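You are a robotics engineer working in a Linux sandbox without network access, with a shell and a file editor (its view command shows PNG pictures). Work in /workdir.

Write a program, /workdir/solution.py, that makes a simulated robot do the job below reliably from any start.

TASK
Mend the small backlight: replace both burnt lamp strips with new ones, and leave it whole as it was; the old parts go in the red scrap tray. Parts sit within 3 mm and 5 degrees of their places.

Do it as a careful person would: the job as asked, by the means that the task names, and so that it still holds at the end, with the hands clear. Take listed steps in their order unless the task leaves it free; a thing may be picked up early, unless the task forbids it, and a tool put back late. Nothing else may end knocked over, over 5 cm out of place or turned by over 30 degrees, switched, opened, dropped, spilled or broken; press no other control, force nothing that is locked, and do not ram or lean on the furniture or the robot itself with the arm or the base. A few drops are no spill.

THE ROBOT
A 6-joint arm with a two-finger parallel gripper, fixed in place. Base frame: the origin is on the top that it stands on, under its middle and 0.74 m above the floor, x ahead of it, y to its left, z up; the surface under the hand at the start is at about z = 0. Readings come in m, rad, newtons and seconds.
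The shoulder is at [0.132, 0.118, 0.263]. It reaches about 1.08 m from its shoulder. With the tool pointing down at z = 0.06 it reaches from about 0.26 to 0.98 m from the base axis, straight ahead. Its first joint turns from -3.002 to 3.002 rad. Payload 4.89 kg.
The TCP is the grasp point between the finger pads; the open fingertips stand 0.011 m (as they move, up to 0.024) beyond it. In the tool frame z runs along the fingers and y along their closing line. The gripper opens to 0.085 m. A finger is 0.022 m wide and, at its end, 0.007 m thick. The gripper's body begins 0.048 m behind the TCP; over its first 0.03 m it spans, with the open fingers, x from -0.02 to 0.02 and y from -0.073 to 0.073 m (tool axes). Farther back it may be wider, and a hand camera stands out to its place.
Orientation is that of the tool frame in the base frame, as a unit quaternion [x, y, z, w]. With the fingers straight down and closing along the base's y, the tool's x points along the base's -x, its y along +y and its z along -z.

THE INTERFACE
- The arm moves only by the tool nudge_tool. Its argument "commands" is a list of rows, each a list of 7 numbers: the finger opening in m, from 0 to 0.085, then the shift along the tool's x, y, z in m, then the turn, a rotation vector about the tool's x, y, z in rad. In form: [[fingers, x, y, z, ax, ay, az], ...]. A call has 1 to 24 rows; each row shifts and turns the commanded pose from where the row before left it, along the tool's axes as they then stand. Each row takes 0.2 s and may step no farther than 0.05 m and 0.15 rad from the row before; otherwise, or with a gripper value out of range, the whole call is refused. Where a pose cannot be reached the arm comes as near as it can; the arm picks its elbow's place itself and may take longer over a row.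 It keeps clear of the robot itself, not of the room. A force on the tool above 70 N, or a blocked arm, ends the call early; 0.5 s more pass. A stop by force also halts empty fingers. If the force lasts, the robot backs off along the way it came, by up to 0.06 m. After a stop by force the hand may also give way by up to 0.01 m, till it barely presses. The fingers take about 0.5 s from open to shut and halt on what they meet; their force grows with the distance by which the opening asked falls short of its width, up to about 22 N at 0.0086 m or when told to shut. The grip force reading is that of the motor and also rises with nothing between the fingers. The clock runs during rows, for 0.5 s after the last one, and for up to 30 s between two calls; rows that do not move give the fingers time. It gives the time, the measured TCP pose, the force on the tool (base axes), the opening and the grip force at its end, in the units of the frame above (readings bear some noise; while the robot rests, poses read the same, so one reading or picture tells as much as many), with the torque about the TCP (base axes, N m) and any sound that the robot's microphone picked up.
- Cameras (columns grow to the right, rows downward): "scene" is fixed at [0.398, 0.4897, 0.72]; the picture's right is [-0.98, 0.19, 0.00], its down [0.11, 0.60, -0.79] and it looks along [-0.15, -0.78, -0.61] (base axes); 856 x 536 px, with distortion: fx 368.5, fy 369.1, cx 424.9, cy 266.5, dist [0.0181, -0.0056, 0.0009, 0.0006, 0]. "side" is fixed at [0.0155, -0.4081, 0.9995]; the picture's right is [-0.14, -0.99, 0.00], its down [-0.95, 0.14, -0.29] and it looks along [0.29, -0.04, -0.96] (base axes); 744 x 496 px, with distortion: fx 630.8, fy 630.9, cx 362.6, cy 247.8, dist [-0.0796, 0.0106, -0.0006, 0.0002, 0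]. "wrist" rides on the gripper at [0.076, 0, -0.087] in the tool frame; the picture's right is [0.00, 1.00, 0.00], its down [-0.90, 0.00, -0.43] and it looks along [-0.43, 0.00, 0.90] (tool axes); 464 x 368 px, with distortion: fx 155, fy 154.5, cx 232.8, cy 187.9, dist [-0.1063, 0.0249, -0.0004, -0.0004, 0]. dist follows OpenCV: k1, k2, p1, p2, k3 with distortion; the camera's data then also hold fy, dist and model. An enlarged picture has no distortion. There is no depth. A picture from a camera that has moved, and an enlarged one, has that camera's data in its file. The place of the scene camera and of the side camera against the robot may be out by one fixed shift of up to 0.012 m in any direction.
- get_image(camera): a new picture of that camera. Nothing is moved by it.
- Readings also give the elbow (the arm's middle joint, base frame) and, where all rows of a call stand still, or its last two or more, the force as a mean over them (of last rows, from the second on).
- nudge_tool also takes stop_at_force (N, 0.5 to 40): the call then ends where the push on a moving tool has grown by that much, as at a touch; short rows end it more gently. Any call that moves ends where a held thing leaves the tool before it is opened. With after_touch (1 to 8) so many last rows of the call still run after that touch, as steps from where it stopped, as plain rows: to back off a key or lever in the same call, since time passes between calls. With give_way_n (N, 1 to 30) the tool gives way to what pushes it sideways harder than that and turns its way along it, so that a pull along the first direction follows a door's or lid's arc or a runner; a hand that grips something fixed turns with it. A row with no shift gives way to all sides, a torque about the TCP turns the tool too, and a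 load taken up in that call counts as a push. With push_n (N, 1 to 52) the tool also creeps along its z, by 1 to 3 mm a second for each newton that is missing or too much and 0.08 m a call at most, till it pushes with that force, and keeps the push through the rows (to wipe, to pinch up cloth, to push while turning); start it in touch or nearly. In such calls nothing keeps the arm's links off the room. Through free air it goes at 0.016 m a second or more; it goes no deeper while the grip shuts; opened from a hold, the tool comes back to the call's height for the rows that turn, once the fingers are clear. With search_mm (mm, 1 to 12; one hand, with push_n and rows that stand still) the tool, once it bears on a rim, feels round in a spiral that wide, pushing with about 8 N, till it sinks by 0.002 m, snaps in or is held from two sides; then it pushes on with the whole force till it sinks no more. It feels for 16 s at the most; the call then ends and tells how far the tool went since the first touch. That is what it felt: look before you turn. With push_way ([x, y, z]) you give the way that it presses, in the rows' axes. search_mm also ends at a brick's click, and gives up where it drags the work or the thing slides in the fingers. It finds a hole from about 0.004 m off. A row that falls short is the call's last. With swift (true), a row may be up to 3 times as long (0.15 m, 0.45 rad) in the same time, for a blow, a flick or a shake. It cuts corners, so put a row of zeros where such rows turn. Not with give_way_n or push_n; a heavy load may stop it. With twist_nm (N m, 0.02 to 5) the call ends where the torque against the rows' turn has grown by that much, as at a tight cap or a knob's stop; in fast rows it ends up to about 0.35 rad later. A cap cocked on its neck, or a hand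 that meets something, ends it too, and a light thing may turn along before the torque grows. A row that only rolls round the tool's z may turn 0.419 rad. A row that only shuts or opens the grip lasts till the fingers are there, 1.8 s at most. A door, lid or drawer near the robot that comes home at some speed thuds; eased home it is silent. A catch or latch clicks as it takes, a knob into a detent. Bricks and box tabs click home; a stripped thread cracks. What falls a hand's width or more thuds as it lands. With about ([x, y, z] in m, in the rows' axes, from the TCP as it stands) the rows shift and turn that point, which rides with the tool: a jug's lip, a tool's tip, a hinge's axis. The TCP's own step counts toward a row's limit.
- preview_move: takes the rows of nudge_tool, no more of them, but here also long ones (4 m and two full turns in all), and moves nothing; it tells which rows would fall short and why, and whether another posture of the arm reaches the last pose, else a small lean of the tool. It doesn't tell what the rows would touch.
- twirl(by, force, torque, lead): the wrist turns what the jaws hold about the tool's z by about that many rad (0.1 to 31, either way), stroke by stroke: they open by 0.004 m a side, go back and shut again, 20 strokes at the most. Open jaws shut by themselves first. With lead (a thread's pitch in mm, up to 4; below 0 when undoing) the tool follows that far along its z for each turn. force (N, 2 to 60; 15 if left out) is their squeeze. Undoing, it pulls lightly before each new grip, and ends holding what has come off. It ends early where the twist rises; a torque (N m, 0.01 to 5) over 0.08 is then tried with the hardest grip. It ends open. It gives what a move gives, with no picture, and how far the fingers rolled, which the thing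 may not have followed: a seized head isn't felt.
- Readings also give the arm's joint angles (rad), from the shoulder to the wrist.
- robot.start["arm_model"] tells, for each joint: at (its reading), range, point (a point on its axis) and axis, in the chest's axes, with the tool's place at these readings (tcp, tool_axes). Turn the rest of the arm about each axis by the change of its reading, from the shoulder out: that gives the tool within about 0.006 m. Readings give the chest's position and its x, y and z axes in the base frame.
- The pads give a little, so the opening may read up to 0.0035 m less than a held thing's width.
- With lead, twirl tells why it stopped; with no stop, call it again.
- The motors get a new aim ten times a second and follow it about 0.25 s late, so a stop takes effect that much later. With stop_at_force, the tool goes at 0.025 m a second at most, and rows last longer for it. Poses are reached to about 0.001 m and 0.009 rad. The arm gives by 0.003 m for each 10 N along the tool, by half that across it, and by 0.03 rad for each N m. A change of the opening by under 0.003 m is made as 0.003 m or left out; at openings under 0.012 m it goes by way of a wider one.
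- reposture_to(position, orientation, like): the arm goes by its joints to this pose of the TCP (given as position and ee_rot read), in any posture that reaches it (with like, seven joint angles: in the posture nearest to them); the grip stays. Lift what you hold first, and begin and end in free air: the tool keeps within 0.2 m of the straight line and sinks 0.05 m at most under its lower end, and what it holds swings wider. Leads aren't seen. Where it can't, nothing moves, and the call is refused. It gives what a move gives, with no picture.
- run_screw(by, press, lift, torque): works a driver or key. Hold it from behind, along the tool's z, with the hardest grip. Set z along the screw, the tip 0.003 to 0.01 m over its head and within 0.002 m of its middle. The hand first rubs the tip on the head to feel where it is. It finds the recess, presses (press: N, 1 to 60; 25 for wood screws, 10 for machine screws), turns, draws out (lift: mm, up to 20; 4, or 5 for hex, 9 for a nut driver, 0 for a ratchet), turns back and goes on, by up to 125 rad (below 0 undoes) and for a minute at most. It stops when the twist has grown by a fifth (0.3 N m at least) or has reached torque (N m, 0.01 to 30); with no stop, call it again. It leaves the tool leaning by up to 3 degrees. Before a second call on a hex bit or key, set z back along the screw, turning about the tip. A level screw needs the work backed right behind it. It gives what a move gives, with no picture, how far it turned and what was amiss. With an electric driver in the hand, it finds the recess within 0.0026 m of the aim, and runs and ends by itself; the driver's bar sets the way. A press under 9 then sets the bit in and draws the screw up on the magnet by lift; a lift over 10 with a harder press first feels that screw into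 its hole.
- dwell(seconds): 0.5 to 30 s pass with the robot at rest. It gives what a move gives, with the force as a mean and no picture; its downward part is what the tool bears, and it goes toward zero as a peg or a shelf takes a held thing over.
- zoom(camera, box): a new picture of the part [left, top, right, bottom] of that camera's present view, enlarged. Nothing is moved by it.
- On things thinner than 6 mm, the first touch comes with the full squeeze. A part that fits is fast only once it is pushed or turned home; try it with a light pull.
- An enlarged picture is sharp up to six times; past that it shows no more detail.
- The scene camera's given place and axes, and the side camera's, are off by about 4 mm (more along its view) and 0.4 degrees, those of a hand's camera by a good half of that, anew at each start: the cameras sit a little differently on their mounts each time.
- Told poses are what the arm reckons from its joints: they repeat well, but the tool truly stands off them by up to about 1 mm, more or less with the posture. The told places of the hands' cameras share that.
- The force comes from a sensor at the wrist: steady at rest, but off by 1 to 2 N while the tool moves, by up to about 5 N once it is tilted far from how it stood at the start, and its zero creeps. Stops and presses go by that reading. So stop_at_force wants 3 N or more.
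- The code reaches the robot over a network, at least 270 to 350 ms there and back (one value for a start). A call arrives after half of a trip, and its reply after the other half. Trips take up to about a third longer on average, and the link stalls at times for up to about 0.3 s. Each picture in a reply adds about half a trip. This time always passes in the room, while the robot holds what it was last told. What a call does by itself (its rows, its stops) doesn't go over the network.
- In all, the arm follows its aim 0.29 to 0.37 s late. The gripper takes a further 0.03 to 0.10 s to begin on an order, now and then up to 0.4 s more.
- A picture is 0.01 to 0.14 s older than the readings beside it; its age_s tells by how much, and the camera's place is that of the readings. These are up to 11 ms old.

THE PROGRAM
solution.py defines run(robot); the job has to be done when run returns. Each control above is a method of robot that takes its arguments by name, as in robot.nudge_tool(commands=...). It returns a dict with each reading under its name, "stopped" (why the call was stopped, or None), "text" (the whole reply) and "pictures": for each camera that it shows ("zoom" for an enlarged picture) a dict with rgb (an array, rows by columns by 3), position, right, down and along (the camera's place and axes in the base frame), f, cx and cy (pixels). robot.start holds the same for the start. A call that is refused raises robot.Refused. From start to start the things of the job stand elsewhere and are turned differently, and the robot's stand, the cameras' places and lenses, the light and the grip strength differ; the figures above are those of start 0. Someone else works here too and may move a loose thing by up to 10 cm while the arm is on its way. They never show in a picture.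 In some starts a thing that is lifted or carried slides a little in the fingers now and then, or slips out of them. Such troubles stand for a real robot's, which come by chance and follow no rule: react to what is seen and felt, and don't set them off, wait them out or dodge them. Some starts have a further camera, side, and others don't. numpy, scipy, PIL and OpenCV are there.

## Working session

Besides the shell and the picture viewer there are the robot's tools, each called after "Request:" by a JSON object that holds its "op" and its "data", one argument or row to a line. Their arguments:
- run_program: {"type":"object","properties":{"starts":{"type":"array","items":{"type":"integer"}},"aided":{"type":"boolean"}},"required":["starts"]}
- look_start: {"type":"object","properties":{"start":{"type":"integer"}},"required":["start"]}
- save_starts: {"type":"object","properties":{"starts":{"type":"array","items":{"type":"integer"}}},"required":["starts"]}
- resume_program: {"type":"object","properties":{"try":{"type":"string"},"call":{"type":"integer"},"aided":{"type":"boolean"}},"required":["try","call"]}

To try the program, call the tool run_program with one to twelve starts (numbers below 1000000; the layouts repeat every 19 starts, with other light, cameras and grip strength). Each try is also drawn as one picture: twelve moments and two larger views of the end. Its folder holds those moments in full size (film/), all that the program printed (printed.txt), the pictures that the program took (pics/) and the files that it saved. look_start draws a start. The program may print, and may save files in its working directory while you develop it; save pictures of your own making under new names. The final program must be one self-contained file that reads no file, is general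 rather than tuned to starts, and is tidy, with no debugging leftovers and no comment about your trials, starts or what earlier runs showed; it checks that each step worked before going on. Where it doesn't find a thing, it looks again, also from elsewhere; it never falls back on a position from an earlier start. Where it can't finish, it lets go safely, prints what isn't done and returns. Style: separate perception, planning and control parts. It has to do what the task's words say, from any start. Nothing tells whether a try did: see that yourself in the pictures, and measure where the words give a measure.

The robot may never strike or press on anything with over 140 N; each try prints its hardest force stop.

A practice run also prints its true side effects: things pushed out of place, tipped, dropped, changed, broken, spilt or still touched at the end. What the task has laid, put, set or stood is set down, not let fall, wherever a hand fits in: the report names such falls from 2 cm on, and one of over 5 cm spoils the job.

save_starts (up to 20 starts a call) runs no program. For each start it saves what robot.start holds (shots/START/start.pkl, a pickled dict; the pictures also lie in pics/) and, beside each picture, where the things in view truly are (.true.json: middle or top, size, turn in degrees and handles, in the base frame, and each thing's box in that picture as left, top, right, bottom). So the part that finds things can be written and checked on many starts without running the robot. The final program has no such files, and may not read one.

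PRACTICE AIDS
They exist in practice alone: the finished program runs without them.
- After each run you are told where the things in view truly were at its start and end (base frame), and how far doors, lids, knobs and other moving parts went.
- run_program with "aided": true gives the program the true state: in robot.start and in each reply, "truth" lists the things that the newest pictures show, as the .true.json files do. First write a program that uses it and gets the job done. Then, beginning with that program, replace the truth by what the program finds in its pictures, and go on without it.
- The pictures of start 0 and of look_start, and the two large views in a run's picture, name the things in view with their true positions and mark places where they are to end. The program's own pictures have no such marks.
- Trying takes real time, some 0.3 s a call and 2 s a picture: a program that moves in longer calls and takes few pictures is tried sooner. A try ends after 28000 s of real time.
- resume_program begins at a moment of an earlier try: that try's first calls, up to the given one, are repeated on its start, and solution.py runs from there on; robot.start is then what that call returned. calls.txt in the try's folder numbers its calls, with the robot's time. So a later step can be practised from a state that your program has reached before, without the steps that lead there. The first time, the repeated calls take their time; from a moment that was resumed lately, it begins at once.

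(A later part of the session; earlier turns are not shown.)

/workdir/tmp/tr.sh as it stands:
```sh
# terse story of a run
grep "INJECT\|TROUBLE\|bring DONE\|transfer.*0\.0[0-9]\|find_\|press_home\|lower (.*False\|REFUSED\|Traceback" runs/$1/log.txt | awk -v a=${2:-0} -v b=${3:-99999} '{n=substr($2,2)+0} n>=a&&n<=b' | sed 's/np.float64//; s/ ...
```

Request:
{"op": "run_program", "data": {
  "starts": [210,229,196,201,193,199,202,204,207,213],
  "aided": true
}}

```text
start 210: the program ran to its end; ended at 649 s after 585 calls; force stops 0; side effects: none; picture: runs/020_start210/film.png
truly, at the start (base frame, m): white lamp strip middle [0.292, -0.125, 0.01], turned 104.0 degrees; spacer peg middle [0.136, -0.37, 0.03], turned -90.0 degrees; white lamp strip middle [0.192, -0.47, 0.025], turned -90.0 degrees; spacer peg middle [0.136, -0.47, 0.03], turned -90.0 degrees; white lamp strip middle [0.217, -0.25, 0.022], turned -90.0 degrees; spacer peg middle [0.136, -0.57, 0.03], turned -90.0 degrees; white lamp strip middle [0.192, -0.67, 0.025], turned -90.0 degrees; spacer peg middle [0.136, -0.67, 0.03], turned -90.0 degrees; burnt lamp strip middle [0.192, -0.37, 0.025], turned -90.0 degrees; burnt lamp strip middle [0.192, -0.57, 0.025], turned -90.0 degrees; scrap tray top [0.192, -0.825, 0.012], turned -90.0 degrees; backlight pan middle [0.192, -0.52, 0.017], turned -90.0 degrees; grey job board middle [0.192, -0.525, 0.01], turned -90.0 degrees; leaflet middle [0.481, -0.583, 0.133], turned -89.0 degrees
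truly, at the end (base frame, m): white lamp strip middle [0.192, -0.57, 0.025], turned -90.0 degrees; spacer peg middle [0.136, -0.37, 0.03], turned -77.0 degrees; white lamp strip middle [0.192, -0.47, 0.025], turned -90.0 degrees; spacer peg middle [0.136, -0.47, 0.03], turned -90.0 degrees; white lamp strip middle [0.192, -0.37, 0.025], turned -90.0 degrees; spacer peg middle [0.136, -0.57, 0.029], turned -90.0 degrees; white lamp strip middle [0.192, -0.67, 0.025], turned -90.0 degrees; spacer peg middle [0.136, -0.67, 0.03], turned -90.0 degrees; burnt lamp strip middle [0.205, -0.843, 0.022], turned -90.0 degrees; burnt lamp strip middle [0.179, -0.807, 0.022], turned -90.0 degrees; scrap tray top [0.192, -0.825, 0.012], turned -90.0 degrees; red scrap tray middle [0.192, -0.825, 0.021], turned -90.0 degrees; backlight pan middle [0.192, -0.52, 0.017], turned -90.0 degrees; grey job board middle [0.192, -0.525, 0.01], turned -90.0 degrees; leaflet middle [0.481, -0.583, 0.133], turned -89.0 degrees
truly, parts that move: brown mailer right inner wall turns from 90 (shut) to 0 (open) degrees: 0 at the start, 0 to 0 on the way, 0 at the end; brown mailer right lid wing turns from 90 (shut) to 0 (open) degrees: 0 at the start, 0 to 0 on the way, 0 at the end
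The backlight is mended.

start 229: the program ran to its end; ended at 605 s after 558 calls; force stops 0; side effects: none; picture: runs/020_start229/film.png
truly, at the start (base frame, m): white lamp strip middle [0.292, -0.125, 0.01], turned 104.0 degrees; spacer peg middle [0.136, -0.37, 0.03], turned -90.0 degrees; white lamp strip middle [0.192, -0.47, 0.025], turned -90.0 degrees; spacer peg middle [0.136, -0.47, 0.03], turned -90.0 degrees; white lamp strip middle [0.217, -0.25, 0.022], turned -90.0 degrees; spacer peg middle [0.136, -0.57, 0.03], turned -90.0 degrees; white lamp strip middle [0.192, -0.67, 0.025], turned -90.0 degrees; spacer peg middle [0.136, -0.67, 0.03], turned -90.0 degrees; burnt lamp strip middle [0.192, -0.37, 0.025], turned -90.0 degrees; burnt lamp strip middle [0.192, -0.57, 0.025], turned -90.0 degrees; scrap tray top [0.192, -0.825, 0.012], turned -90.0 degrees; leaflet middle [0.481, -0.583, 0.133], turned -89.0 degrees; backlight pan middle [0.192, -0.52, 0.017], turned -90.0 degrees; grey job board middle [0.192, -0.525, 0.01], turned -90.0 degrees; red scrap tray middle [0.192, -0.825, 0.021], turned -90.0 degrees
truly, at the end (base frame, m): white lamp strip middle [0.192, -0.57, 0.025], turned -90.0 degrees; spacer peg middle [0.136, -0.37, 0.029], turned -105.0 degrees; white lamp strip middle [0.192, -0.47, 0.025], turned -90.0 degrees; spacer peg middle [0.136, -0.47, 0.03], turned -90.0 degrees; white lamp strip middle [0.192, -0.37, 0.025], turned -90.0 degrees; spacer peg middle [0.136, -0.57, 0.029], turned 3.0 degrees; white lamp strip middle [0.192, -0.67, 0.025], turned -90.0 degrees; spacer peg middle [0.136, -0.67, 0.03], turned -90.0 degrees; burnt lamp strip middle [0.207, -0.844, 0.022], turned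 -90.0 degrees; burnt lamp strip middle [0.182, -0.807, 0.022], turned -90.0 degrees; scrap tray top [0.192, -0.825, 0.012], turned -90.0 degrees; red scrap tray middle [0.192, -0.825, 0.021], turned -90.0 degrees; backlight pan middle [0.192, -0.52, 0.017], turned -90.0 degrees; grey job board middle [0.192, -0.525, 0.01], turned -90.0 degrees; leaflet middle [0.481, -0.583, 0.133], turned -89.0 degrees
truly, parts that move: brown mailer right inner wall turns from 90 (shut) to 0 (open) degrees: 0 at the start, 0 to 0 on the way, 0 at the end
The backlight is mended.

start 196: the program ran to its end; ended at 418 s after 255 calls; force stops 0; side effects: none; picture: runs/020_start196/film.png
truly, at the start (base frame, m): white lamp strip middle [0.338, -0.144, 0.015], turned 142.0 degrees; spacer peg middle [0.236, -0.37, 0.03], turned -90.0 degrees; white lamp strip middle [0.292, -0.47, 0.025], turned -90.0 degrees; spacer peg middle [0.236, -0.47, 0.03], turned -90.0 degrees; white lamp strip middle [0.395, -0.277, 0.017], turned -107.0 degrees; spacer peg middle [0.236, -0.57, 0.03], turned -90.0 degrees; white lamp strip middle [0.292, -0.67, 0.025], turned -90.0 degrees; spacer peg middle [0.236, -0.67, 0.03], turned -90.0 degrees; burnt lamp strip middle [0.292, -0.37, 0.025], turned -90.0 degrees; burnt lamp strip middle [0.292, -0.57, 0.025], turned -90.0 degrees; scrap tray top [0.292, -0.825, 0.012], turned -90.0 degrees; leaflet middle [0.565, -0.563, 0.133], turned -91.0 degrees
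truly, at the end (base frame, m): white lamp strip middle [0.292, -0.37, 0.025], turned -90.0 degrees; spacer peg middle [0.236, -0.37, 0.029], turned -123.0 degrees; white lamp strip middle [0.292, -0.47, 0.025], turned -90.0 degrees; spacer peg middle [0.236, -0.47, 0.03], turned -90.0 degrees; white lamp strip middle [0.292, -0.57, 0.025], turned -90.0 degrees; spacer peg middle [0.236, -0.57, 0.029], turned -119.0 degrees; white lamp strip middle [0.292, -0.67, 0.025], turned -90.0 degrees; spacer peg middle [0.236, -0.67, 0.03], turned -90.0 degrees; burnt lamp strip middle [0.306, -0.843, 0.022], turned -90.0 degrees; burnt lamp strip middle [0.281, -0.807, 0.022], turned -90.0 degrees; scrap tray top [0.292, -0.825, 0.012], turned -90.0 degrees; red scrap tray middle [0.292, -0.825, 0.021], turned -90.0 degrees; backlight pan middle [0.292, -0.52, 0.017], turned -90.0 degrees; grey job board middle [0.292, -0.525, 0.01], turned -90.0 degrees; leaflet middle [0.565, -0.563, 0.133], turned -91.0 degrees
The backlight is mended.

start 201: the program ran to its end; ended at 515 s after 340 calls; force stops 0; side effects: none; picture: runs/020_start201/film.png
truly, at the start (base frame, m): white lamp strip middle [0.331, -0.22, 0.022], turned 100.0 degrees; spacer peg middle [0.236, -0.37, 0.03], turned -90.0 degrees; white lamp strip middle [0.292, -0.47, 0.025], turned -90.0 degrees; spacer peg middle [0.236, -0.47, 0.03], turned -90.0 degrees; white lamp strip middle [0.317, -0.25, 0.022], turned -90.0 degrees; spacer peg middle [0.236, -0.57, 0.03], turned -90.0 degrees; white lamp strip middle [0.292, -0.67, 0.025], turned -90.0 degrees; spacer peg middle [0.236, -0.67, 0.03], turned -90.0 degrees; burnt lamp strip middle [0.292, -0.37, 0.025],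 turned -90.0 degrees; burnt lamp strip middle [0.292, -0.57, 0.025], turned -90.0 degrees; scrap tray top [0.292, -0.825, 0.012], turned -90.0 degrees; backlight pan middle [0.292, -0.52, 0.017], turned -90.0 degrees; grey job board middle [0.292, -0.525, 0.01], turned -90.0 degrees
truly, at the end (base frame, m): white lamp strip middle [0.292, -0.57, 0.025], turned -90.0 degrees; spacer peg middle [0.236, -0.37, 0.029], turned -114.0 degrees; white lamp strip middle [0.292, -0.47, 0.025], turned -90.0 degrees; spacer peg middle [0.236, -0.47, 0.03], turned -90.0 degrees; white lamp strip middle [0.292, -0.37, 0.025], turned -90.0 degrees; spacer peg middle [0.236, -0.57, 0.029], turned -114.0 degrees; white lamp strip middle [0.292, -0.67, 0.025], turned -90.0 degrees; spacer peg middle [0.236, -0.67, 0.03], turned -90.0 degrees; burnt lamp strip middle [0.305, -0.844, 0.022], turned -90.0 degrees; burnt lamp strip middle [0.28, -0.808, 0.022], turned -90.0 degrees; scrap tray top [0.292, -0.825, 0.012], turned -90.0 degrees; red scrap tray middle [0.292, -0.825, 0.021], turned -90.0 degrees; backlight pan middle [0.292, -0.52, 0.017], turned -90.0 degrees; grey job board middle [0.292, -0.525, 0.01], turned -90.0 degrees; leaflet middle [0.566, -0.577, 0.133], turned -91.0 degrees
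The backlight is mended.

start 193: the program ran to its end; ended at 356 s after 225 calls; force stops 0; side effects: none; picture: runs/020_start193/film.png
truly, at the start (base frame, m): white lamp strip middle [0.288, 0.161, 0.022], turned -45.0 degrees; spacer peg middle [0.358, -0.024, 0.03], turned -45.0 degrees; white lamp strip middle [0.468, -0.055, 0.025], turned -45.0 degrees; spacer peg middle [0.429, -0.095, 0.03], turned -45.0 degrees; white lamp strip middle [0.33, 0.118, 0.022], turned -45.0 degrees; spacer peg middle [0.499, -0.165, 0.03], turned -45.0 degrees; white lamp strip middle [0.61, -0.197, 0.025], turned -45.0 degrees; spacer peg middle [0.57, -0.236, 0.03], turned -45.0 degrees; burnt lamp strip middle [0.397, 0.016, 0.025], turned -45.0 degrees; burnt lamp strip middle [0.539, -0.126, 0.025], turned -45.0 degrees; scrap tray top [0.719, -0.306, 0.012], turned -45.0 degrees; leaflet middle [0.687, 0.133, 0.133], turned -46.0 degrees; backlight pan middle [0.503, -0.091, 0.017], turned -45.0 degrees; grey job board middle [0.507, -0.094, 0.01], turned -45.0 degrees
truly, at the end (base frame, m): white lamp strip middle [0.539, -0.126, 0.025], turned -45.0 degrees; spacer peg middle [0.358, -0.024, 0.03], turned -73.0 degrees; white lamp strip middle [0.468, -0.055, 0.025], turned -45.0 degrees; spacer peg middle [0.428, -0.095, 0.03], turned -45.0 degrees; white lamp strip middle [0.397, 0.016, 0.025], turned -45.0 degrees; spacer peg middle [0.499, -0.165, 0.029], turned -75.0 degrees; white lamp strip middle [0.609, -0.196, 0.025], turned -45.0 degrees; spacer peg middle [0.57, -0.236, 0.03], turned -45.0 degrees; burnt lamp strip middle [0.743, -0.308, 0.022], turned -45.0 degrees; burnt lamp strip middle [0.698, -0.301,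 0.022], turned -45.0 degrees; scrap tray top [0.719, -0.306, 0.012], turned -45.0 degrees; red scrap tray middle [0.719, -0.306, 0.021], turned -45.0 degrees; backlight pan middle [0.503, -0.09, 0.017], turned -45.0 degrees; grey job board middle [0.507, -0.094, 0.01], turned -45.0 degrees
The backlight is mended.

start 199: the program ran to its end; ended at 460 s after 277 calls; force stops 0; side effects: none; picture: runs/020_start199/film.png
truly, at the start (base frame, m): white lamp strip middle [0.364, -0.145, 0.017], turned 135.0 degrees; spacer peg middle [0.236, -0.37, 0.03], turned -90.0 degrees; white lamp strip middle [0.292, -0.47, 0.025], turned -90.0 degrees; spacer peg middle [0.236, -0.47, 0.03], turned -90.0 degrees; white lamp strip middle [0.317, -0.25, 0.022], turned -90.0 degrees; spacer peg middle [0.236, -0.57, 0.03], turned -90.0 degrees; white lamp strip middle [0.292, -0.67, 0.025], turned -90.0 degrees; spacer peg middle [0.236, -0.67, 0.03], turned -90.0 degrees; burnt lamp strip middle [0.292, -0.37, 0.025], turned -90.0 degrees; burnt lamp strip middle [0.292, -0.57, 0.025], turned -90.0 degrees; scrap tray top [0.292, -0.825, 0.012], turned -90.0 degrees; leaflet middle [0.561, -0.54, 0.133], turned -87.0 degrees
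truly, at the end (base frame, m): white lamp strip middle [0.292, -0.57, 0.025], turned -90.0 degrees; spacer peg middle [0.236, -0.37, 0.03], turned -114.0 degrees; white lamp strip middle [0.292, -0.47, 0.025], turned -90.0 degrees; spacer peg middle [0.236, -0.47, 0.03], turned -90.0 degrees; white lamp strip middle [0.292, -0.37, 0.025], turned -90.0 degrees; spacer peg middle [0.236, -0.57, 0.029], turned -119.0 degrees; white lamp strip middle [0.292, -0.67, 0.025], turned -90.0 degrees; spacer peg middle [0.236, -0.67, 0.03], turned -90.0 degrees; burnt lamp strip middle [0.306, -0.844, 0.022], turned -90.0 degrees; burnt lamp strip middle [0.279, -0.807, 0.022], turned -90.0 degrees; scrap tray top [0.292, -0.825, 0.012], turned -90.0 degrees; red scrap tray middle [0.292, -0.825, 0.021], turned -90.0 degrees; backlight pan middle [0.292, -0.52, 0.017], turned -90.0 degrees; grey job board middle [0.292, -0.525, 0.01], turned -90.0 degrees; leaflet middle [0.561, -0.54, 0.133], turned -87.0 degrees
The backlight is mended.

start 202: the program ran to its end; ended at 358 s after 227 calls; force stops 0; side effects: none; picture: runs/020_start202/film.png
truly, at the start (base frame, m): white lamp strip middle [0.33, -0.091, 0.013], turned 114.0 degrees; spacer peg middle [0.236, -0.32, 0.03], turned -90.0 degrees; white lamp strip middle [0.292, -0.42, 0.025], turned -90.0 degrees; spacer peg middle [0.236, -0.42, 0.03], turned -90.0 degrees; white lamp strip middle [0.317, -0.2, 0.022], turned -90.0 degrees; spacer peg middle [0.236, -0.52, 0.03], turned -90.0 degrees; white lamp strip middle [0.292, -0.62, 0.025], turned -90.0 degrees; spacer peg middle [0.236, -0.62, 0.03], turned -90.0 degrees; burnt lamp strip middle [0.292, -0.32, 0.025], turned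 -90.0 degrees; burnt lamp strip middle [0.292, -0.52, 0.025], turned -90.0 degrees; scrap tray top [0.292, -0.775, 0.012], turned -90.0 degrees; backlight pan middle [0.292, -0.47, 0.017], turned -90.0 degrees; red scrap tray middle [0.292, -0.775, 0.021], turned -90.0 degrees; grey job board middle [0.292, -0.475, 0.01], turned -90.0 degrees
truly, at the end (base frame, m): white lamp strip middle [0.292, -0.52, 0.025], turned -90.0 degrees; spacer peg middle [0.236, -0.32, 0.029], turned -90.0 degrees; white lamp strip middle [0.292, -0.42, 0.025], turned -90.0 degrees; spacer peg middle [0.236, -0.42, 0.03], turned -90.0 degrees; white lamp strip middle [0.292, -0.32, 0.025], turned -90.0 degrees; spacer peg middle [0.236, -0.52, 0.03], turned -76.0 degrees; white lamp strip middle [0.292, -0.62, 0.025], turned -90.0 degrees; spacer peg middle [0.236, -0.62, 0.03], turned -90.0 degrees; burnt lamp strip middle [0.305, -0.793, 0.022], turned -90.0 degrees; burnt lamp strip middle [0.28, -0.757, 0.022], turned -90.0 degrees; scrap tray top [0.292, -0.775, 0.012], turned -90.0 degrees; red scrap tray middle [0.292, -0.775, 0.021], turned -90.0 degrees; backlight pan middle [0.292, -0.47, 0.017], turned -90.0 degrees; grey job board middle [0.292, -0.475, 0.01], turned -90.0 degrees; leaflet middle [0.557, -0.436, 0.133], turned -88.0 degrees
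The backlight is mended.

start 204: the program ran to its end; ended at 368 s after 226 calls; force stops 0; side effects: none; picture: runs/020_start204/film.png
truly, at the start (base frame, m): white lamp strip middle [0.856, -0.289, 0.015], turned -137.0 degrees; spacer peg middle [0.63, -0.236, 0.03], turned -180.0 degrees; white lamp strip middle [0.53, -0.292, 0.025], turned -180.0 degrees; spacer peg middle [0.53, -0.236, 0.03], turned -180.0 degrees; white lamp strip middle [0.75, -0.317, 0.022], turned 180.0 degrees; spacer peg middle [0.43, -0.236, 0.03], turned -180.0 degrees; white lamp strip middle [0.33, -0.292, 0.025], turned -180.0 degrees; spacer peg middle [0.33, -0.236, 0.03], turned -180.0 degrees; burnt lamp strip middle [0.63, -0.292, 0.025], turned -180.0 degrees; burnt lamp strip middle [0.43, -0.292, 0.025], turned -180.0 degrees; scrap tray top [0.175, -0.292, 0.012], turned -180.0 degrees; backlight pan middle [0.48, -0.292, 0.017], turned -180.0 degrees; grey job board middle [0.475, -0.292, 0.01], turned -180.0 degrees; leaflet middle [0.45, -0.54, 0.133], turned -180.0 degrees; red scrap tray middle [0.175, -0.292, 0.021], turned -180.0 degrees
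truly, at the end (base frame, m): white lamp strip middle [0.43, -0.292, 0.025], turned 180.0 degrees; spacer peg middle [0.63, -0.236, 0.029], turned -175.0 degrees; white lamp strip middle [0.53, -0.292, 0.025], turned 180.0 degrees; spacer peg middle [0.53, -0.236, 0.03], turned 180.0 degrees; white lamp strip middle [0.63, -0.292, 0.025], turned 180.0 degrees; spacer peg middle [0.43, -0.236, 0.029], turned 179.0 degrees; white lamp strip middle [0.33, -0.292, 0.025], turned 180.0 degrees; spacer peg middle [0.33, -0.236, 0.03], turned 180.0 degrees; burnt lamp strip middle [0.193, -0.305, 0.022], turned 180.0 degrees; burnt lamp strip middle [0.166, -0.305, 0.021], turned -180.0 degrees; scrap tray top [0.175, -0.292, 0.012], turned 180.0 degrees; red scrap tray middle [0.175, -0.292, 0.021], turned 180.0 degrees; backlight pan middle [0.48, -0.292, 0.017], turned 180.0 degrees; grey job board middle [0.475, -0.292, 0.01], turned 180.0 degrees; leaflet middle [0.45, -0.54, 0.133], turned -180.0 degrees
The backlight is mended.

start 207: the program ran to its end; ended at 384 s after 238 calls; force stops 0; side effects: none; picture: runs/020_start207/film.png
truly, at the start (base frame, m): white lamp strip middle [0.299, -0.153, 0.018], turned 111.0 degrees; spacer peg middle [0.236, -0.37, 0.03], turned -90.0 degrees; white lamp strip middle [0.292, -0.47, 0.025], turned -90.0 degrees; spacer peg middle [0.236, -0.47, 0.03], turned -90.0 degrees; white lamp strip middle [0.31, -0.221, 0.018], turned 92.0 degrees; spacer peg middle [0.236, -0.57, 0.03], turned -90.0 degrees; white lamp strip middle [0.292, -0.67, 0.025], turned -90.0 degrees; spacer peg middle [0.236, -0.67, 0.03], turned -90.0 degrees; burnt lamp strip middle [0.292, -0.37, 0.025], turned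 -90.0 degrees; burnt lamp strip middle [0.292, -0.57, 0.025], turned -90.0 degrees; scrap tray top [0.292, -0.825, 0.012], turned -90.0 degrees; leaflet middle [0.572, -0.533, 0.133], turned -92.0 degrees; backlight pan middle [0.292, -0.52, 0.017], turned -90.0 degrees; grey job board middle [0.292, -0.525, 0.01], turned -90.0 degrees
truly, at the end (base frame, m): white lamp strip middle [0.292, -0.37, 0.025], turned -90.0 degrees; spacer peg middle [0.236, -0.37, 0.03], turned -145.0 degrees; white lamp strip middle [0.292, -0.47, 0.025], turned -90.0 degrees; spacer peg middle [0.236, -0.47, 0.03], turned -90.0 degrees; white lamp strip middle [0.292, -0.57, 0.025], turned -90.0 degrees; spacer peg middle [0.237, -0.57, 0.03], turned -115.0 degrees; white lamp strip middle [0.292, -0.67, 0.025], turned -90.0 degrees; spacer peg middle [0.236, -0.67, 0.03], turned -90.0 degrees; burnt lamp strip middle [0.306, -0.843, 0.022], turned -90.0 degrees; burnt lamp strip middle [0.28, -0.807, 0.022], turned -90.0 degrees; scrap tray top [0.292, -0.825, 0.012], turned -90.0 degrees; red scrap tray middle [0.292, -0.825, 0.021], turned -90.0 degrees; backlight pan middle [0.292, -0.52, 0.017], turned -90.0 degrees; grey job board middle [0.292, -0.525, 0.01], turned -90.0 degrees; leaflet middle [0.572, -0.533, 0.133], turned -92.0 degrees
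The backlight is mended.

start 213: the program ran to its end; ended at 360 s after 227 calls; force stops 0; side effects: none; picture: runs/020_start213/film.png
truly, at the start (base frame, m): white lamp strip middle [0.856, -0.319, 0.015], turned 130.0 degrees; spacer peg middle [0.63, -0.236, 0.03], turned 180.0 degrees; white lamp strip middle [0.53, -0.292, 0.025], turned 180.0 degrees; spacer peg middle [0.53, -0.236, 0.03], turned 180.0 degrees; white lamp strip middle [0.75, -0.317, 0.022], turned 180.0 degrees; spacer peg middle [0.43, -0.236, 0.03], turned 180.0 degrees; white lamp strip middle [0.33, -0.292, 0.025], turned 180.0 degrees; spacer peg middle [0.33, -0.236, 0.03], turned 180.0 degrees; burnt lamp strip middle [0.63, -0.292, 0.025], turned 180.0 degrees; burnt lamp strip middle [0.43, -0.292, 0.025], turned 180.0 degrees; scrap tray top [0.175, -0.292, 0.012], turned 180.0 degrees; leaflet middle [0.404, -0.576, 0.133], turned 178.0 degrees; backlight pan middle [0.48, -0.292, 0.017], turned 180.0 degrees; grey job board middle [0.475, -0.292, 0.01], turned 180.0 degrees; red scrap tray middle [0.175, -0.292, 0.021], turned 180.0 degrees
truly, at the end (base frame, m): white lamp strip middle [0.43, -0.292, 0.025], turned 180.0 degrees; spacer peg middle [0.63, -0.236, 0.029], turned -180.0 degrees; white lamp strip middle [0.53, -0.292, 0.025], turned 180.0 degrees; spacer peg middle [0.53, -0.236, 0.03], turned 180.0 degrees; white lamp strip middle [0.63, -0.292, 0.025], turned -180.0 degrees; spacer peg middle [0.43, -0.236, 0.029], turned -180.0 degrees; white lamp strip middle [0.33, -0.292, 0.025], turned 180.0 degrees; spacer peg middle [0.33, -0.236, 0.03], turned 180.0 degrees; burnt lamp strip middle [0.193, -0.307, 0.022],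 turned 180.0 degrees; burnt lamp strip middle [0.165, -0.306, 0.022], turned 180.0 degrees; scrap tray top [0.175, -0.292, 0.012], turned 180.0 degrees; red scrap tray middle [0.175, -0.292, 0.021], turned 180.0 degrees; backlight pan middle [0.48, -0.292, 0.017], turned 180.0 degrees; grey job board middle [0.475, -0.292, 0.01], turned 180.0 degrees; leaflet middle [0.404, -0.576, 0.133], turned 178.0 degrees
The backlight is mended.
```

```bash
cd /workdir; rm -rf tmp/src_v4; cp -r src tmp/src_v4; sed -i 's/press_home\\|/press_home\\|feel_for\\|/' tmp/tr.sh; for s in 196 201 193 199 202 204 207 213; do echo "== $s $(tail -1 runs/020_start$s/log.txt)"; sh tmp/tr.sh 020_start$s | grep -v "bring DONE\|transfer"; done; sh tmp/tr.sh 020_start210; grep -c "preview:" runs/020_start210/log.txt;  grep "preview:" runs/020_start210/log.txt | cut -c14-170 | sed 's/[0-9.]\+/N/g' | sort | uniq -c | sort -rn | head -4
```

```text
== 196  417.7 #255 END real 538
#198 find_part
== 201  514.7 #340 END real 681
#174 take !! a new strip is not where it was expected
#198 find_part
#226 find_part
#255 find_part
#283 find_part
#324 feel_for_hole
== 193  356.3 #225 END real 503
#120 feel_for_hole
== 199  459.5 #277 END real 610
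#120 feel_for_hole
#126 leave !! a peg is not where it was expected
#136 find_part
#154 feel_for_hole
#209 take !! a new strip has been moved
#219 find_part
#261 feel_for_hole
== 202  357.8 #227 END real 489
== 204  367.3 #226 END real 489
#120 feel_for_hole
== 207  383.8 #238 END real 513
#122 feel_for_hole
#213 feel_for_hole
#214 lower (np.False_, '[51.0 -54.4 49.3 | -120.0 -14.9 -0.0]')
#223 feel_for_hole
== 213  359.6 #227 END real 497
#171 transfer ('peg', 'peg block', 48, (0.35, 0.013, '[-150.0 -46.9 49.3 | -90.0 -45.0 0.0]'))
#191 bring DONE peg -> peg block real 252
#193 transfer ('burnt strip', 'scrap tray', 144, ((0.24), 0.018, '[-149.8 0.3 47.2 | -90.0 -0.0 -0.0]'))
#212 bring DONE burnt strip -> scrap tray real 290
#214 transfer ('new strip', 'backlight', 1, ((0.32), 0.018, '[-269.6 30.1 46.7 | -90.1 -15.0 0.2]'))
#235 bring DONE new strip -> backlight real 330
#265 transfer ('peg', 'backlight', 24, ((1.15), 0.013, '[-259.1 -105.5 48.6 | -149.4 -15.0 0.0]'))
#281 feel_for_hole
#287 leave !! a peg is not where it was expected
#297 find_part
#299 transfer ('peg', 'backlight', 24, (0.04, 0.013, '[-139.7 -56.3 52.3 | 179.9 -17.5 -0.7]'))
#315 feel_for_hole
#321 bring DONE peg -> backlight real 487
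#382 transfer ('peg', 'peg block', 48, ((0.91), 0.013, '[50.3 -43.0 50.6 | -89.9 -30.0 -0.0]'))
#402 bring DONE peg -> peg block real 574
#404 transfer ('burnt strip', 'scrap tray', 144, ((0.24), 0.018, '[50.2 0.4 47.2 | -90.0 -0.0 0.0]'))
#423 bring DONE burnt strip -> scrap tray real 612
#425 transfer ('new strip', 'backlight', 96, ((1.46), 0.0032, '[-383.5 102.4 40.6 | -166.1 -44.5 0.6]'))
#452 find_part
#455 transfer ('new strip', 'backlight', 96, ((0.48), 0.022, '[13.2 -0.3 40.8 | 180.0 -1.3 0.1]'))
#481 find_part
#483 transfer ('new strip', 'backlight', 96, ((0.4), 0.022, '[18.0 -0.1 41.4 | -179.9 -36.0 0.2]'))
#509 find_part
#511 transfer ('new strip', 'backlight', 1, ((0.24), 0.018, '[0.5 -0.1 46.1 | -90.3 -0.0 -0.2]'))
#532 bring DONE new strip -> backlight real 814
#554 transfer ('peg', 'backlight', 24, ((0.89), 0.013, '[-261.1 -107.4 48.6 | -149.6 -15.0 0.0]'))
#575 bring DONE peg -> backlight real 870
194
     20  preview: would fall short: row N, N (row N: the arm would meet the robot's body; short by N m and N rad; no clear posture reaches the last pose fro
     19  preview: would fall short: row N (row N: the arm would meet the robot's body; short by N m and N rad; no clear posture reaches the last pose from he
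     18  preview: would fall short: row N, N, N, N, N, N, N (row N: the arm would meet the robot's body; short by N m and N rad; no clear posture reach
     17  preview: would fall short: row N (row N: the arm would meet the robot's body; short by N m and N rad; another posture of the arm reaches the last po
```

```bash
cd /workdir && ls && wc -l src/*.py && cat build.sh && ls tmp | head -80
```

```text
__pycache__
build.sh
dev
pics
runs
shots
solution.py
src
start0
tmp
  260 src/a_geometry.py
  168 src/b_parts.py
  313 src/c_see.py
  439 src/d_plan.py
  446 src/e_control.py
  145 src/f_job.py
 1771 total
cd /workdir; cat src/[a-f]_*.py > solution.py; [ "$1" = final ] || cat dev/shim.py $1 >> solution.py; python3 -m pyflakes solution.py 2>/dev/null; python3 -m py_compile solution.py; wc -l solution.py
all_scene.png
all_side.png
ba.py
e1.py
ed.py
ev.sh
fitlib.py
l1.txt
l2.txt
lg.sh
lowers.py
ls.py
ly2.py
ly3.py
lying.py
m.png
meas.pkl
meas.py
meas2.pkl
meas2.py
meas3.py
mk.sh
mock
mock1.txt
mock10.txt
mock11.txt
mock12.txt
mock14.txt
mock17.txt
mock3.txt
mock4.txt
mock6.txt
mock8.txt
mock9.txt
mont.py
ortho.py
pegbias.py
pegtest.py
reach.py
refit.py
refit2.py
sightbench.py
sl.sh
src_v1
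src_v2
src_v3
src_v4
t1.py
t2.py
t3.py
t4.py
t5.py
t6.py
t7.py
t8.py
t9.py
t_board.py
t_find.py
t_hand.py
tr.sh
tri.py
```

```bash
cd /workdir && cat src/a_geometry.py src/b_parts.py
```

```text
"""Mend the small backlight: swap both burnt lamp strips for new ones.

For each burnt strip the robot parks its spacer peg in the wooden block, lays
the strip in the scrap tray, plugs a new strip in and pushes the peg home again.

The file has six parts: geometry, the parts, perception, planning, control and
the job. Lengths are in metres unless a text says mm, angles are in radians and
poses are 4 x 4 matrices.
"""
import contextlib
import copy
import functools
import itertools
from dataclasses import dataclass, field, replace

import cv2
import numpy as np
from scipy import linalg, ndimage
from scipy.spatial import ConvexHull
from scipy.spatial.transform import Rotation

# ======================================================================
# Geometry
# ======================================================================

MM = 0.001
DEG = np.pi / 180
X, Y, Z = np.eye(3)


class Trouble(Exception):
    """A step did not work out as it should."""


def first_of(results):
    """The first result that is not None, or None."""
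    return next((result for result in results if result is not None), None)


def unit(v):
    v = np.asarray(v, float)
    return v / np.maximum(np.linalg.norm(v, axis=-1, keepdims=True), 1e-12)


def turn(vector):
    return cv2.Rodrigues(np.asarray(vector, float))[0]


def rotvec(matrix):
    return Rotation.from_matrix(matrix[:3, :3]).as_rotvec()


def pose(position=(0, 0, 0), rotation=None):
    out = np.eye(4)
    out[:3, 3] = position
    if rotation is not None:
        out[:3, :3] = rotation
    return out


def offset(x=0.0, y=0.0, z=0.0):
    """A shift given in mm."""
    return pose(np.array([x, y, z]) * MM)


def spin(axis, angle):
    return pose(rotation=turn(np.asarray(axis, float) * angle))


def inverse(frame):
    return pose(-frame[:3, :3].T @ frame[:3, 3], frame[:3, :3].T)


def carry(frame, points):
    """Points given in a frame, as seen from outside that frame."""
    return np.asarray(points, float) @ frame[:3, :3].T + frame[:3, 3]


def shifted(frame, step):
    return pose(frame[:3, 3] + step, frame[:3, :3])


def nudged(frame, change):
    """The frame moved by three shifts and three turns along its own axes."""
    return frame @ pose(change[:3], turn(change[3:6]))


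def departure(reference, frame):
    """The three shifts and three turns that take the reference to the frame."""
    change = inverse(reference) @ frame
    return np.r_[change[:3, 3], rotvec(change)]


def gap(first, second):
    """Distance and angle between two poses."""
    return tuple(np.linalg.norm(departure(first, second).reshape(2, 3), axis=1))


def angle_between(a, b):
    return np.arccos(np.clip(unit(a) @ unit(b), -1, 1))


def swing(a, b):
    """Rotation vector of the shortest turn that takes direction a to b."""
    return unit(np.cross(a, b)) * angle_between(a, b)


def wrapped(angle):
    return (angle + np.pi) % (2 * np.pi) - np.pi


def heading(angle):
    return np.array([np.cos(angle), np.sin(angle), 0.0])


def frame_from(position, x_axis, z_axis):
    z = unit(z_axis)
    x = unit(x_axis - (x_axis @ z) * z)
    return pose(position, np.column_stack([x, np.cross(z, x), z]))


def yaw_of(frame):
    return np.arctan2(frame[1, 0], frame[0, 0])


def levelled(frame):
    """The frame set flat on the table."""
    return pose(frame[:3, 3] * [1, 1, 0]) @ spin(Z, yaw_of(frame))


def ring(centre, radius):
    """Points on a level circle."""
    return centre + radius * np.array([heading(angle) for angle in np.arange(12) * 30 * DEG])


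def lattice(*axes):
    """All points with the given coordinates, one array axis for each of them."""
    return np.stack(np.meshgrid(*axes, indexing="ij"), axis=-1).astype(float)


class Solid:
    """A convex body: its bounding planes and points spread along its edges."""

    def __init__(self, corners, colour=None, spacing=4 * MM):
        self.corners, self.colour, self.spacing = np.asarray(corners, float), colour, spacing
        hull = ConvexHull(self.corners)
        self.planes = np.unique(hull.equations.round(6), axis=0)
        edges = []
        for face, neighbours in enumerate(hull.neighbors if colour else []):
            for skip, other in enumerate(neighbours):
                normals = hull.equations[[face, other], :3]
                if other < face or normals[0] @ normals[1] > 0.9999:
                    continue
                a, b = self.corners[np.delete(hull.simplices[face], skip)]
                length = np.linalg.norm(b - a)
                count = int(np.ceil(length / spacing)) if length > 0.35 * MM else 0
                edges += [np.r_[a + (i + 0.5) / count * (b - a), unit(b - a), normals.ravel(), length / count]
                          for i in range(count)]
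        self.edges = np.array(edges).reshape(-1, 13)

    def placed(self, frame):
        moved, rotation = copy.copy(self), frame[:3, :3]
        normals = self.planes[:, :3] @ rotation.T
        directions = (self.edges[:, 3:12].reshape(-1, 3) @ rotation.T).reshape(-1, 9)
        moved.corners = carry(frame, self.corners)
        moved.planes = np.column_stack([normals, self.planes[:, 3] - normals @ frame[:3, 3]])
        moved.edges = np.hstack([carry(frame, self.edges[:, :3]), directions, self.edges[:, 12:]])
        return moved

    def crossing(self, origins, ends):
        """How far along each line from origin to end it enters the body; inf for a miss."""
        outside = origins @ self.planes[:, :3].T + self.planes[:, 3]
        rate = (ends - origins) @ self.planes[:, :3].T
        rate = np.where(np.abs(rate) < 1e-12, 1e-12, rate)
        enter = np.where(rate < 0, -outside / rate, -np.inf).max(axis=-1)
        leave = np.where(rate > 0, -outside / rate, np.inf).min(axis=-1)
        return np.where((enter < leave) & (leave > 0), enter, np.inf)

    def top(self, spots):
        """The height of the body's top over each spot on the ground; -inf beside it."""
        return 1 - self.crossing(spots + Z, spots)

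    def clearance(self, points):
        """A lower bound on each point's distance from the body; below zero inside."""
        return (points @ self.planes[:, :3].T + self.planes[:, 3]).max(axis=-1)

    def skin(self):
        """Points spread over the body's surface."""
        bounds = zip(self.corners.min(axis=0), self.corners.max(axis=0))
        points = lattice(*[np.linspace(a, b, int(np.ceil((b - a) / self.spacing)) + 1) for a, b in bounds])
        depth = -self.clearance(points)
        return np.vstack([self.corners, points[(depth > -0.1 * MM) & (depth < 0.7 * self.spacing)]])


def box(xs, ys, zs, colour=None, bevel=0.0, spacing=4):
    """A cuboid between the given bounds, its edges bevelled if asked; all in mm."""
    corners = lattice(xs, ys, zs).reshape(-1, 3)
    inward = np.sign(corners.mean(axis=0) - corners) * bevel
    return Solid(np.vstack([corners + inward * keep for keep in 1 - np.eye(3)]) * MM, colour, spacing * MM)


def lathed(x, rings, colour=None, sides=12, oval=1.0, spacing=2):
    """A round body about an upright axis at x; rings are (radius, height), all in mm."""
    angles = np.arange(sides) * 2 * np.pi / sides
    stretch = np.sqrt(2 * np.pi / sides / np.sin(2 * np.pi / sides))
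    return Solid(np.array([[x + r * stretch * oval * np.cos(a), r * stretch * np.sin(a), z]
                           for r, z in rings for a in angles]) * MM, colour, spacing * MM)


class Shape:
    """A thing's form and looks, as convex bodies; those without a colour only hide others.

    A shaded thing also shows the edges that lie inside its outline, as steps in brightness.
    """

    def __init__(self, solids, shaded=False):
        self.solids, self.shaded = list(solids), shaded
        self.edges = np.vstack([s.edges for s in solids])
        self.owner = np.concatenate([np.full(len(s.edges), i) for i, s in enumerate(solids)])
        self.colours = np.array([str(s.colour) for s in solids])
        self.corners = np.vstack([s.corners for s in solids])
        self.middles = np.array([s.corners.mean(axis=0) for s in solids])
        self.radii = np.array([np.linalg.norm(s.corners - m, axis=1).max() for s, m in zip(solids, self.middles)])

    def placed(self, frame):
        return [solid.placed(frame) for solid in self.solids]

    def skin(self):
        return np.vstack([solid.skin() for solid in self.solids])

    def crossings(self, eye, ends):
        """For each body and each line from the eye, how far along the line it enters."""
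        towards = self.middles - eye
        misses = (towards ** 2).sum(axis=1)[:, None] - (towards @ unit(ends - eye).T) ** 2
        near = misses < self.radii[:, None] ** 2
        depth = np.full(near.shape, np.inf)
        for index in np.flatnonzero(near.any(axis=1)):
            depth[index, near[index]] = self.solids[index].crossing(eye, ends[near[index]])
        return depth

    def outline(self, eye, in_sight):
        """Points of the visible edges, with outward normals, lengths, owners and the colours that mark them."""
        points, tangents, first, second = (self.edges[:, i:i + 3] for i in range(0, 12, 3))
        rays = unit(points - eye)
        faces_seen = sum((face * rays).sum(axis=1) < 0 for face in (first, second))
        crease = (faces_seen == 2) & ((first * second).sum(axis=1) < 0.5) & self.shaded
        rim = np.flatnonzero((faces_seen == 1) | crease)
        rim = rim[in_sight(points[rim])]
        points, owner = points[rim], self.owner[rim]
        normals = np.cross(tangents[rim], rays[rim])
        lengths = self.edges[rim, 12] * np.linalg.norm(normals, axis=1)
        normals = unit(normals) * np.copysign(1, (normals * (first + second)[rim]).sum(axis=1))[:, None]
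        depth = self.crossings(eye, points + 0.4 * MM * normals)
        depth[owner, np.arange(len(owner))] = np.inf
        nearest, behind = depth.min(axis=0), self.colours[depth.argmin(axis=0)]
        hidden = (nearest - 1) * np.linalg.norm(points - eye, axis=1) < -1.2 * MM
        inner = crease[rim] | (np.isfinite(nearest) & (behind == self.colours[owner]))
        keep = ~hidden & (~inner | self.shaded)
        return points[keep], normals[keep], lengths[keep], owner[keep], np.where(inner, "shade", self.colours[owner])[keep]


# ======================================================================
# The parts
#
# The job board's frame has x along the row of strips towards the tray and y
# along the strips, away from the pegs. A strip's frame lies on top of its
# circuit board, with x towards its hole; a peg's lies at its shoulder.
# ======================================================================

PAD_TIP = 23.8 * MM
PAD_HALF_WIDTH = 11 * MM
FULLY_OPEN = 0.085
WRIST_LENGTH = 0.242
HOLE_X = 56
LENS_XS = (-79, -31, 31, 79)
SLOT_XS = (-150, -50, 50, 150)
PAN_FLOOR = 14
TRAY_FLOOR = 12
PIN_LENGTH = 8 * MM

STRIP_SEATS = [offset(x, 0, 23) @ spin(Z, -90 * DEG) for x in SLOT_XS]
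PEG_SEATS = [seat @ offset(HOLE_X) for seat in STRIP_SEATS]
BLOCK_PLACE = offset(-300, -111)
BLOCK_HOLES = [offset(x, 0, 20) for x in (30, -30)]
TRAY_PLACE = offset(305)
SPARES_PLACE = offset(-330, 35, 15)


@functools.lru_cache(maxsize=None)
def finger_shape(opening_mm):
    """The two pads and their links, in the tool's frame."""
    half, tip = opening_mm / 2, PAD_TIP / MM - 13.2 * (opening_mm / 85) ** 2.7
    pads = [box((-11, 11), (s * half, s * (half + 7.5)), (tip - 38, tip), spacing=2.5) for s in (1, -1)]
    links = [box((-x, x), (s * inner, s * outer), (tip - top, tip - bottom), spacing=6) for s in (1, -1)
             for x, inner, outer, bottom, top in [(9, half + 7, half + 16, 11, 40), (17, half + 6, half + 30, 30, 60)]]
    knuckles = [(20, 0.6 * half, half + 33, 44), (21, 0, 64 + 0.28 * half, 80), (21, 0, 64 + 0.28 * half, 112)]
    links += [Solid(np.vstack([lattice((-x, x), (s * inner, s * outer), [tip - back]).reshape(-1, 3)
                               for x, inner, outer, back in knuckles]) * MM, spacing=6 * MM) for s in (1, -1)]
    return Shape(pads + links)


PALM = Shape([box((-22, 22), (-45, 45), (-80, -46), spacing=8), box((-66, -30), (-24, 24), (-135, -72), spacing=8),
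              lathed(0, [(48, -300), (48, -76)], spacing=12), box((58, 112), (-24, 24), (-125, -72), spacing=8)])


@dataclass(frozen=True, eq=False)
class Grip:
    """A way to hold a thing: the tool's pose in its frame; only a firm one can plug it in."""
    tool: np.ndarray
    width: float
    cost: float
    firm: bool

    @property
    def opening(self):
        return max(self.width + 8 * MM, 14 * MM)


def pinches(across, width, length, heights, firm=False, avoid=None):
    """Grips on two faces that lie width apart along the axis across; sizes in mm."""
    along = np.cross(across, Z)
    face = lattice(np.linspace(-length / 2, length / 2, 9), np.linspace(*heights, 9)).reshape(-1, 2) * MM
    face = face[:, :1] * along + face[:, 1:] * Z
    sweep = box((-12, 12), (-width / 2 - 11, width / 2 + 11), (PAD_TIP / MM - 38, PAD_TIP / MM + 0.9))
    grips = []
    for angle, way in itertools.product(np.arange(-180, 180, 15) * DEG, (1, -1)):
        facing = turn(across * angle) @ frame_from(np.zeros(3), way * along, -Z)[:3, :3]
        for depth, side in itertools.product((-1, 0, 1.5, 3, 4.4, 6), (0, -3, 3, -6, 6, -8, 8)):
            tool = pose(face.mean(axis=0) + facing @ [side * MM, 0, depth * MM - PAD_TIP], facing)
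            local = carry(inverse(tool), face)
            cover = np.mean((np.abs(local[:, 0]) < PAD_HALF_WIDTH) & (local[:, 2] < PAD_TIP))
            if cover > 0.3 and (avoid is None or sweep.clearance(carry(inverse(tool), avoid)).min() > 0):
                cost = 3 * max(0.75 - cover, 0) + 0.04 * abs(side) + 0.01 * depth
                grips.append(Grip(tool, width * MM, cost, firm and abs(angle) < 31 * DEG))
    return grips


def strip_grips():
    """By the connector's sides, by its ends, or by the blade under it."""
    board = lattice([0], np.linspace(-9, 9, 19), [-1.6, 0]).reshape(-1, 3) * MM
    return (pinches(Y, 18, 22, (0, 12), firm=True) + pinches(X, 22, 18, (0, 12), avoid=board)
            + pinches(X, 3.2, 9.6, (-8, -2), avoid=board))


def peg_grips():
    """By its barrel, or, where it lies against something, by its two ends."""
    lying = offset(z=7) @ spin(X, 90 * DEG)
    by_ends = [Grip(lying @ grip.tool, grip.width, grip.cost + 2, False) for grip in pinches(Y, 30, 3, (-1.5, 1.5))]
    return pinches(Y, 13, 1, (0, 12), firm=True) + [grip for grip in by_ends if grip.tool[0, 2] > 0.99]


def strip_shape(burnt):
    solids = [box((-93, 93), (-9, 9), (-1.6, 0), "yellow" if burnt else "white"),
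              box((-11, 11), (-9, 9), (0, 12), "yellow" if burnt else "white", bevel=0.6),
              box((-1.6, 1.6), (-4.8, 4.8), (-8, -1.6), "yellow", bevel=0.5, spacing=2),
              lathed(HOLE_X, [(2.8, -1.65), (2.8, 0.05)], "dark")]
    for x in LENS_XS:
        charred = burnt and x != LENS_XS[1]
        solids += [lathed(x, [(7.5, 0), (7.5, 2.6), (5.2, 5.2)], None if charred else "white"),
                   lathed(x, [(8.3, 0), (8.3, 0.2)], "dark", oval=1.6) if charred
                   else lathed(x, [(1.6, 5.2), (1.6, 5.4)], "yellow", sides=8)]
    return Shape(solids)


def pan_shape():
    solids = [box((-210, 210), (-120, 120), (8, PAN_FLOOR)), box((-180, 180), (-9, 9), (14.5, 15), "green", spacing=6)]
    for s in (1, -1):
        solids += [box((s * 207, s * 215), (-125, 125), (8, 26)), box((-215, 215), (s * 117, s * 125), (8, 26))]
    for x in SLOT_XS:
        solids += [box((x - 11, x + 11), (-11, 11), (PAN_FLOOR, 21.4), "black", spacing=2),
                   lathed(0, [(2.7, 21.4), (2.7, 21.5)], "dark").placed(offset(x, -HOLE_X))]
        for s in (1, -1):
            solids += [box((x - 7, x + 7), (s * 11, s * 91), (PAN_FLOOR, 21.4)),
                       box((x + s * 10, x + s * 14), (76, 88), (PAN_FLOOR, 27))]
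    return Shape(solids)


def tray_shape():
    walls = [box((s * 52, s * 57.5), (-122.5, 122.5), (8, 33), "red") for s in (1, -1)]
    walls += [box((-57.5, 57.5), (s * 117, s * 122.5), (8, 33), "red") for s in (1, -1)]
    return Shape([box((-57.5, 57.5), (-122.5, 122.5), (8, TRAY_FLOOR), "red")] + walls)


def block_shape():
    holes = [lathed(0, [(3, 0), (3, 0.1)], "black").placed(hole) for hole in BLOCK_HOLES]
    return Shape([box((-55, 55), (-15, 15), (8, 20), "yellow")] + holes)


@dataclass(frozen=True, eq=False)
class Kind:
    """A sort of thing: the colour that gives it away, ways to hold it, turns that leave it the same."""
    name: str
    shape: Shape
    cue: str = None
    grips: list = field(default_factory=list)
    twins: tuple = (np.eye(4),)
    looks: list = None


NEW_STRIP = Kind("new strip", strip_shape(burnt=False), "white", strip_grips())
BURNT_STRIP = Kind("burnt strip", strip_shape(burnt=True), "yellow", NEW_STRIP.grips)
PEG = Kind("peg", Shape([lathed(0, [(6.48, 0), (6.48, 12)], "blue", sides=16),
                         lathed(0, [(4, 12), (1, 22)], "blue"), lathed(0, [(1, 22), (1, 22.05)], "blue"),
                         lathed(0, [(1.4, -8), (2.3, -7), (2.3, 0)], "blue")], shaded=True),
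           "blue", peg_grips(), tuple(spin(Z, k * 15 * DEG) for k in range(24)))

# The fixtures also have rough looks from above: bodies with red, green and blue, the lowest first.
SLATE = (58, 58, 62)
PAN = Kind("backlight", pan_shape(), looks=(
    [(box((-220, 220), (-130, 130), (0, 8)), (48, 47, 48)), (box((-207, 207), (-117, 117), (0, 8)), (120, 122, 118)),
     (box((-180, 180), (-9, 9), (0, 8)), (30, 85, 55))]
    + [(NEW_STRIP.shape.solids[0].placed(seat), (170, 155, 125)) for seat in STRIP_SEATS]
    + [(PEG.shape.solids[0].placed(seat), (25, 70, 140)) for seat in PEG_SEATS]))
TRAY = Kind("scrap tray", tray_shape(), looks=[(box((-66, 66), (-131, 131), (0, 8)), SLATE),
                                               (tray_shape().solids[0], (140, 30, 28))])
BLOCK = Kind("peg block", block_shape(), looks=[(box((-60, 65), (-22, 30), (0, 8)), SLATE),
                                                (block_shape().solids[0], (185, 140, 90))])

JOB_BOARD = box((-360, 370), (-135, 135), (0, 8))
RAILS = [box((x - 6, x + 6), ys, (8, 18)) for x in (-270, -330) for ys in ((-65, 22), (27.5, 115))]
BOARD_LOOKS = ([(JOB_BOARD, SLATE)] + PAN.looks + [(rail, (150, 130, 100)) for rail in RAILS]
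               + [(solid.placed(place), rgb) for kind, place in ((TRAY, TRAY_PLACE), (BLOCK, BLOCK_PLACE))
                  for solid, rgb in kind.looks[1:]])
LEAFLET_AND_WALLS = [Solid(np.array([[x, y, z] for x in (-300, 340) for y, z in
                                     ((150, 0), (300, 280), (450, 280), (450, 0))]) * MM),
                     box((-900, 700), (395, 450), (0, 900)), box((600, 700), (-700, 450), (0, 900))]
ROBOT_STAND = box((-155, 155), (-220, 155), (0, 104))
```

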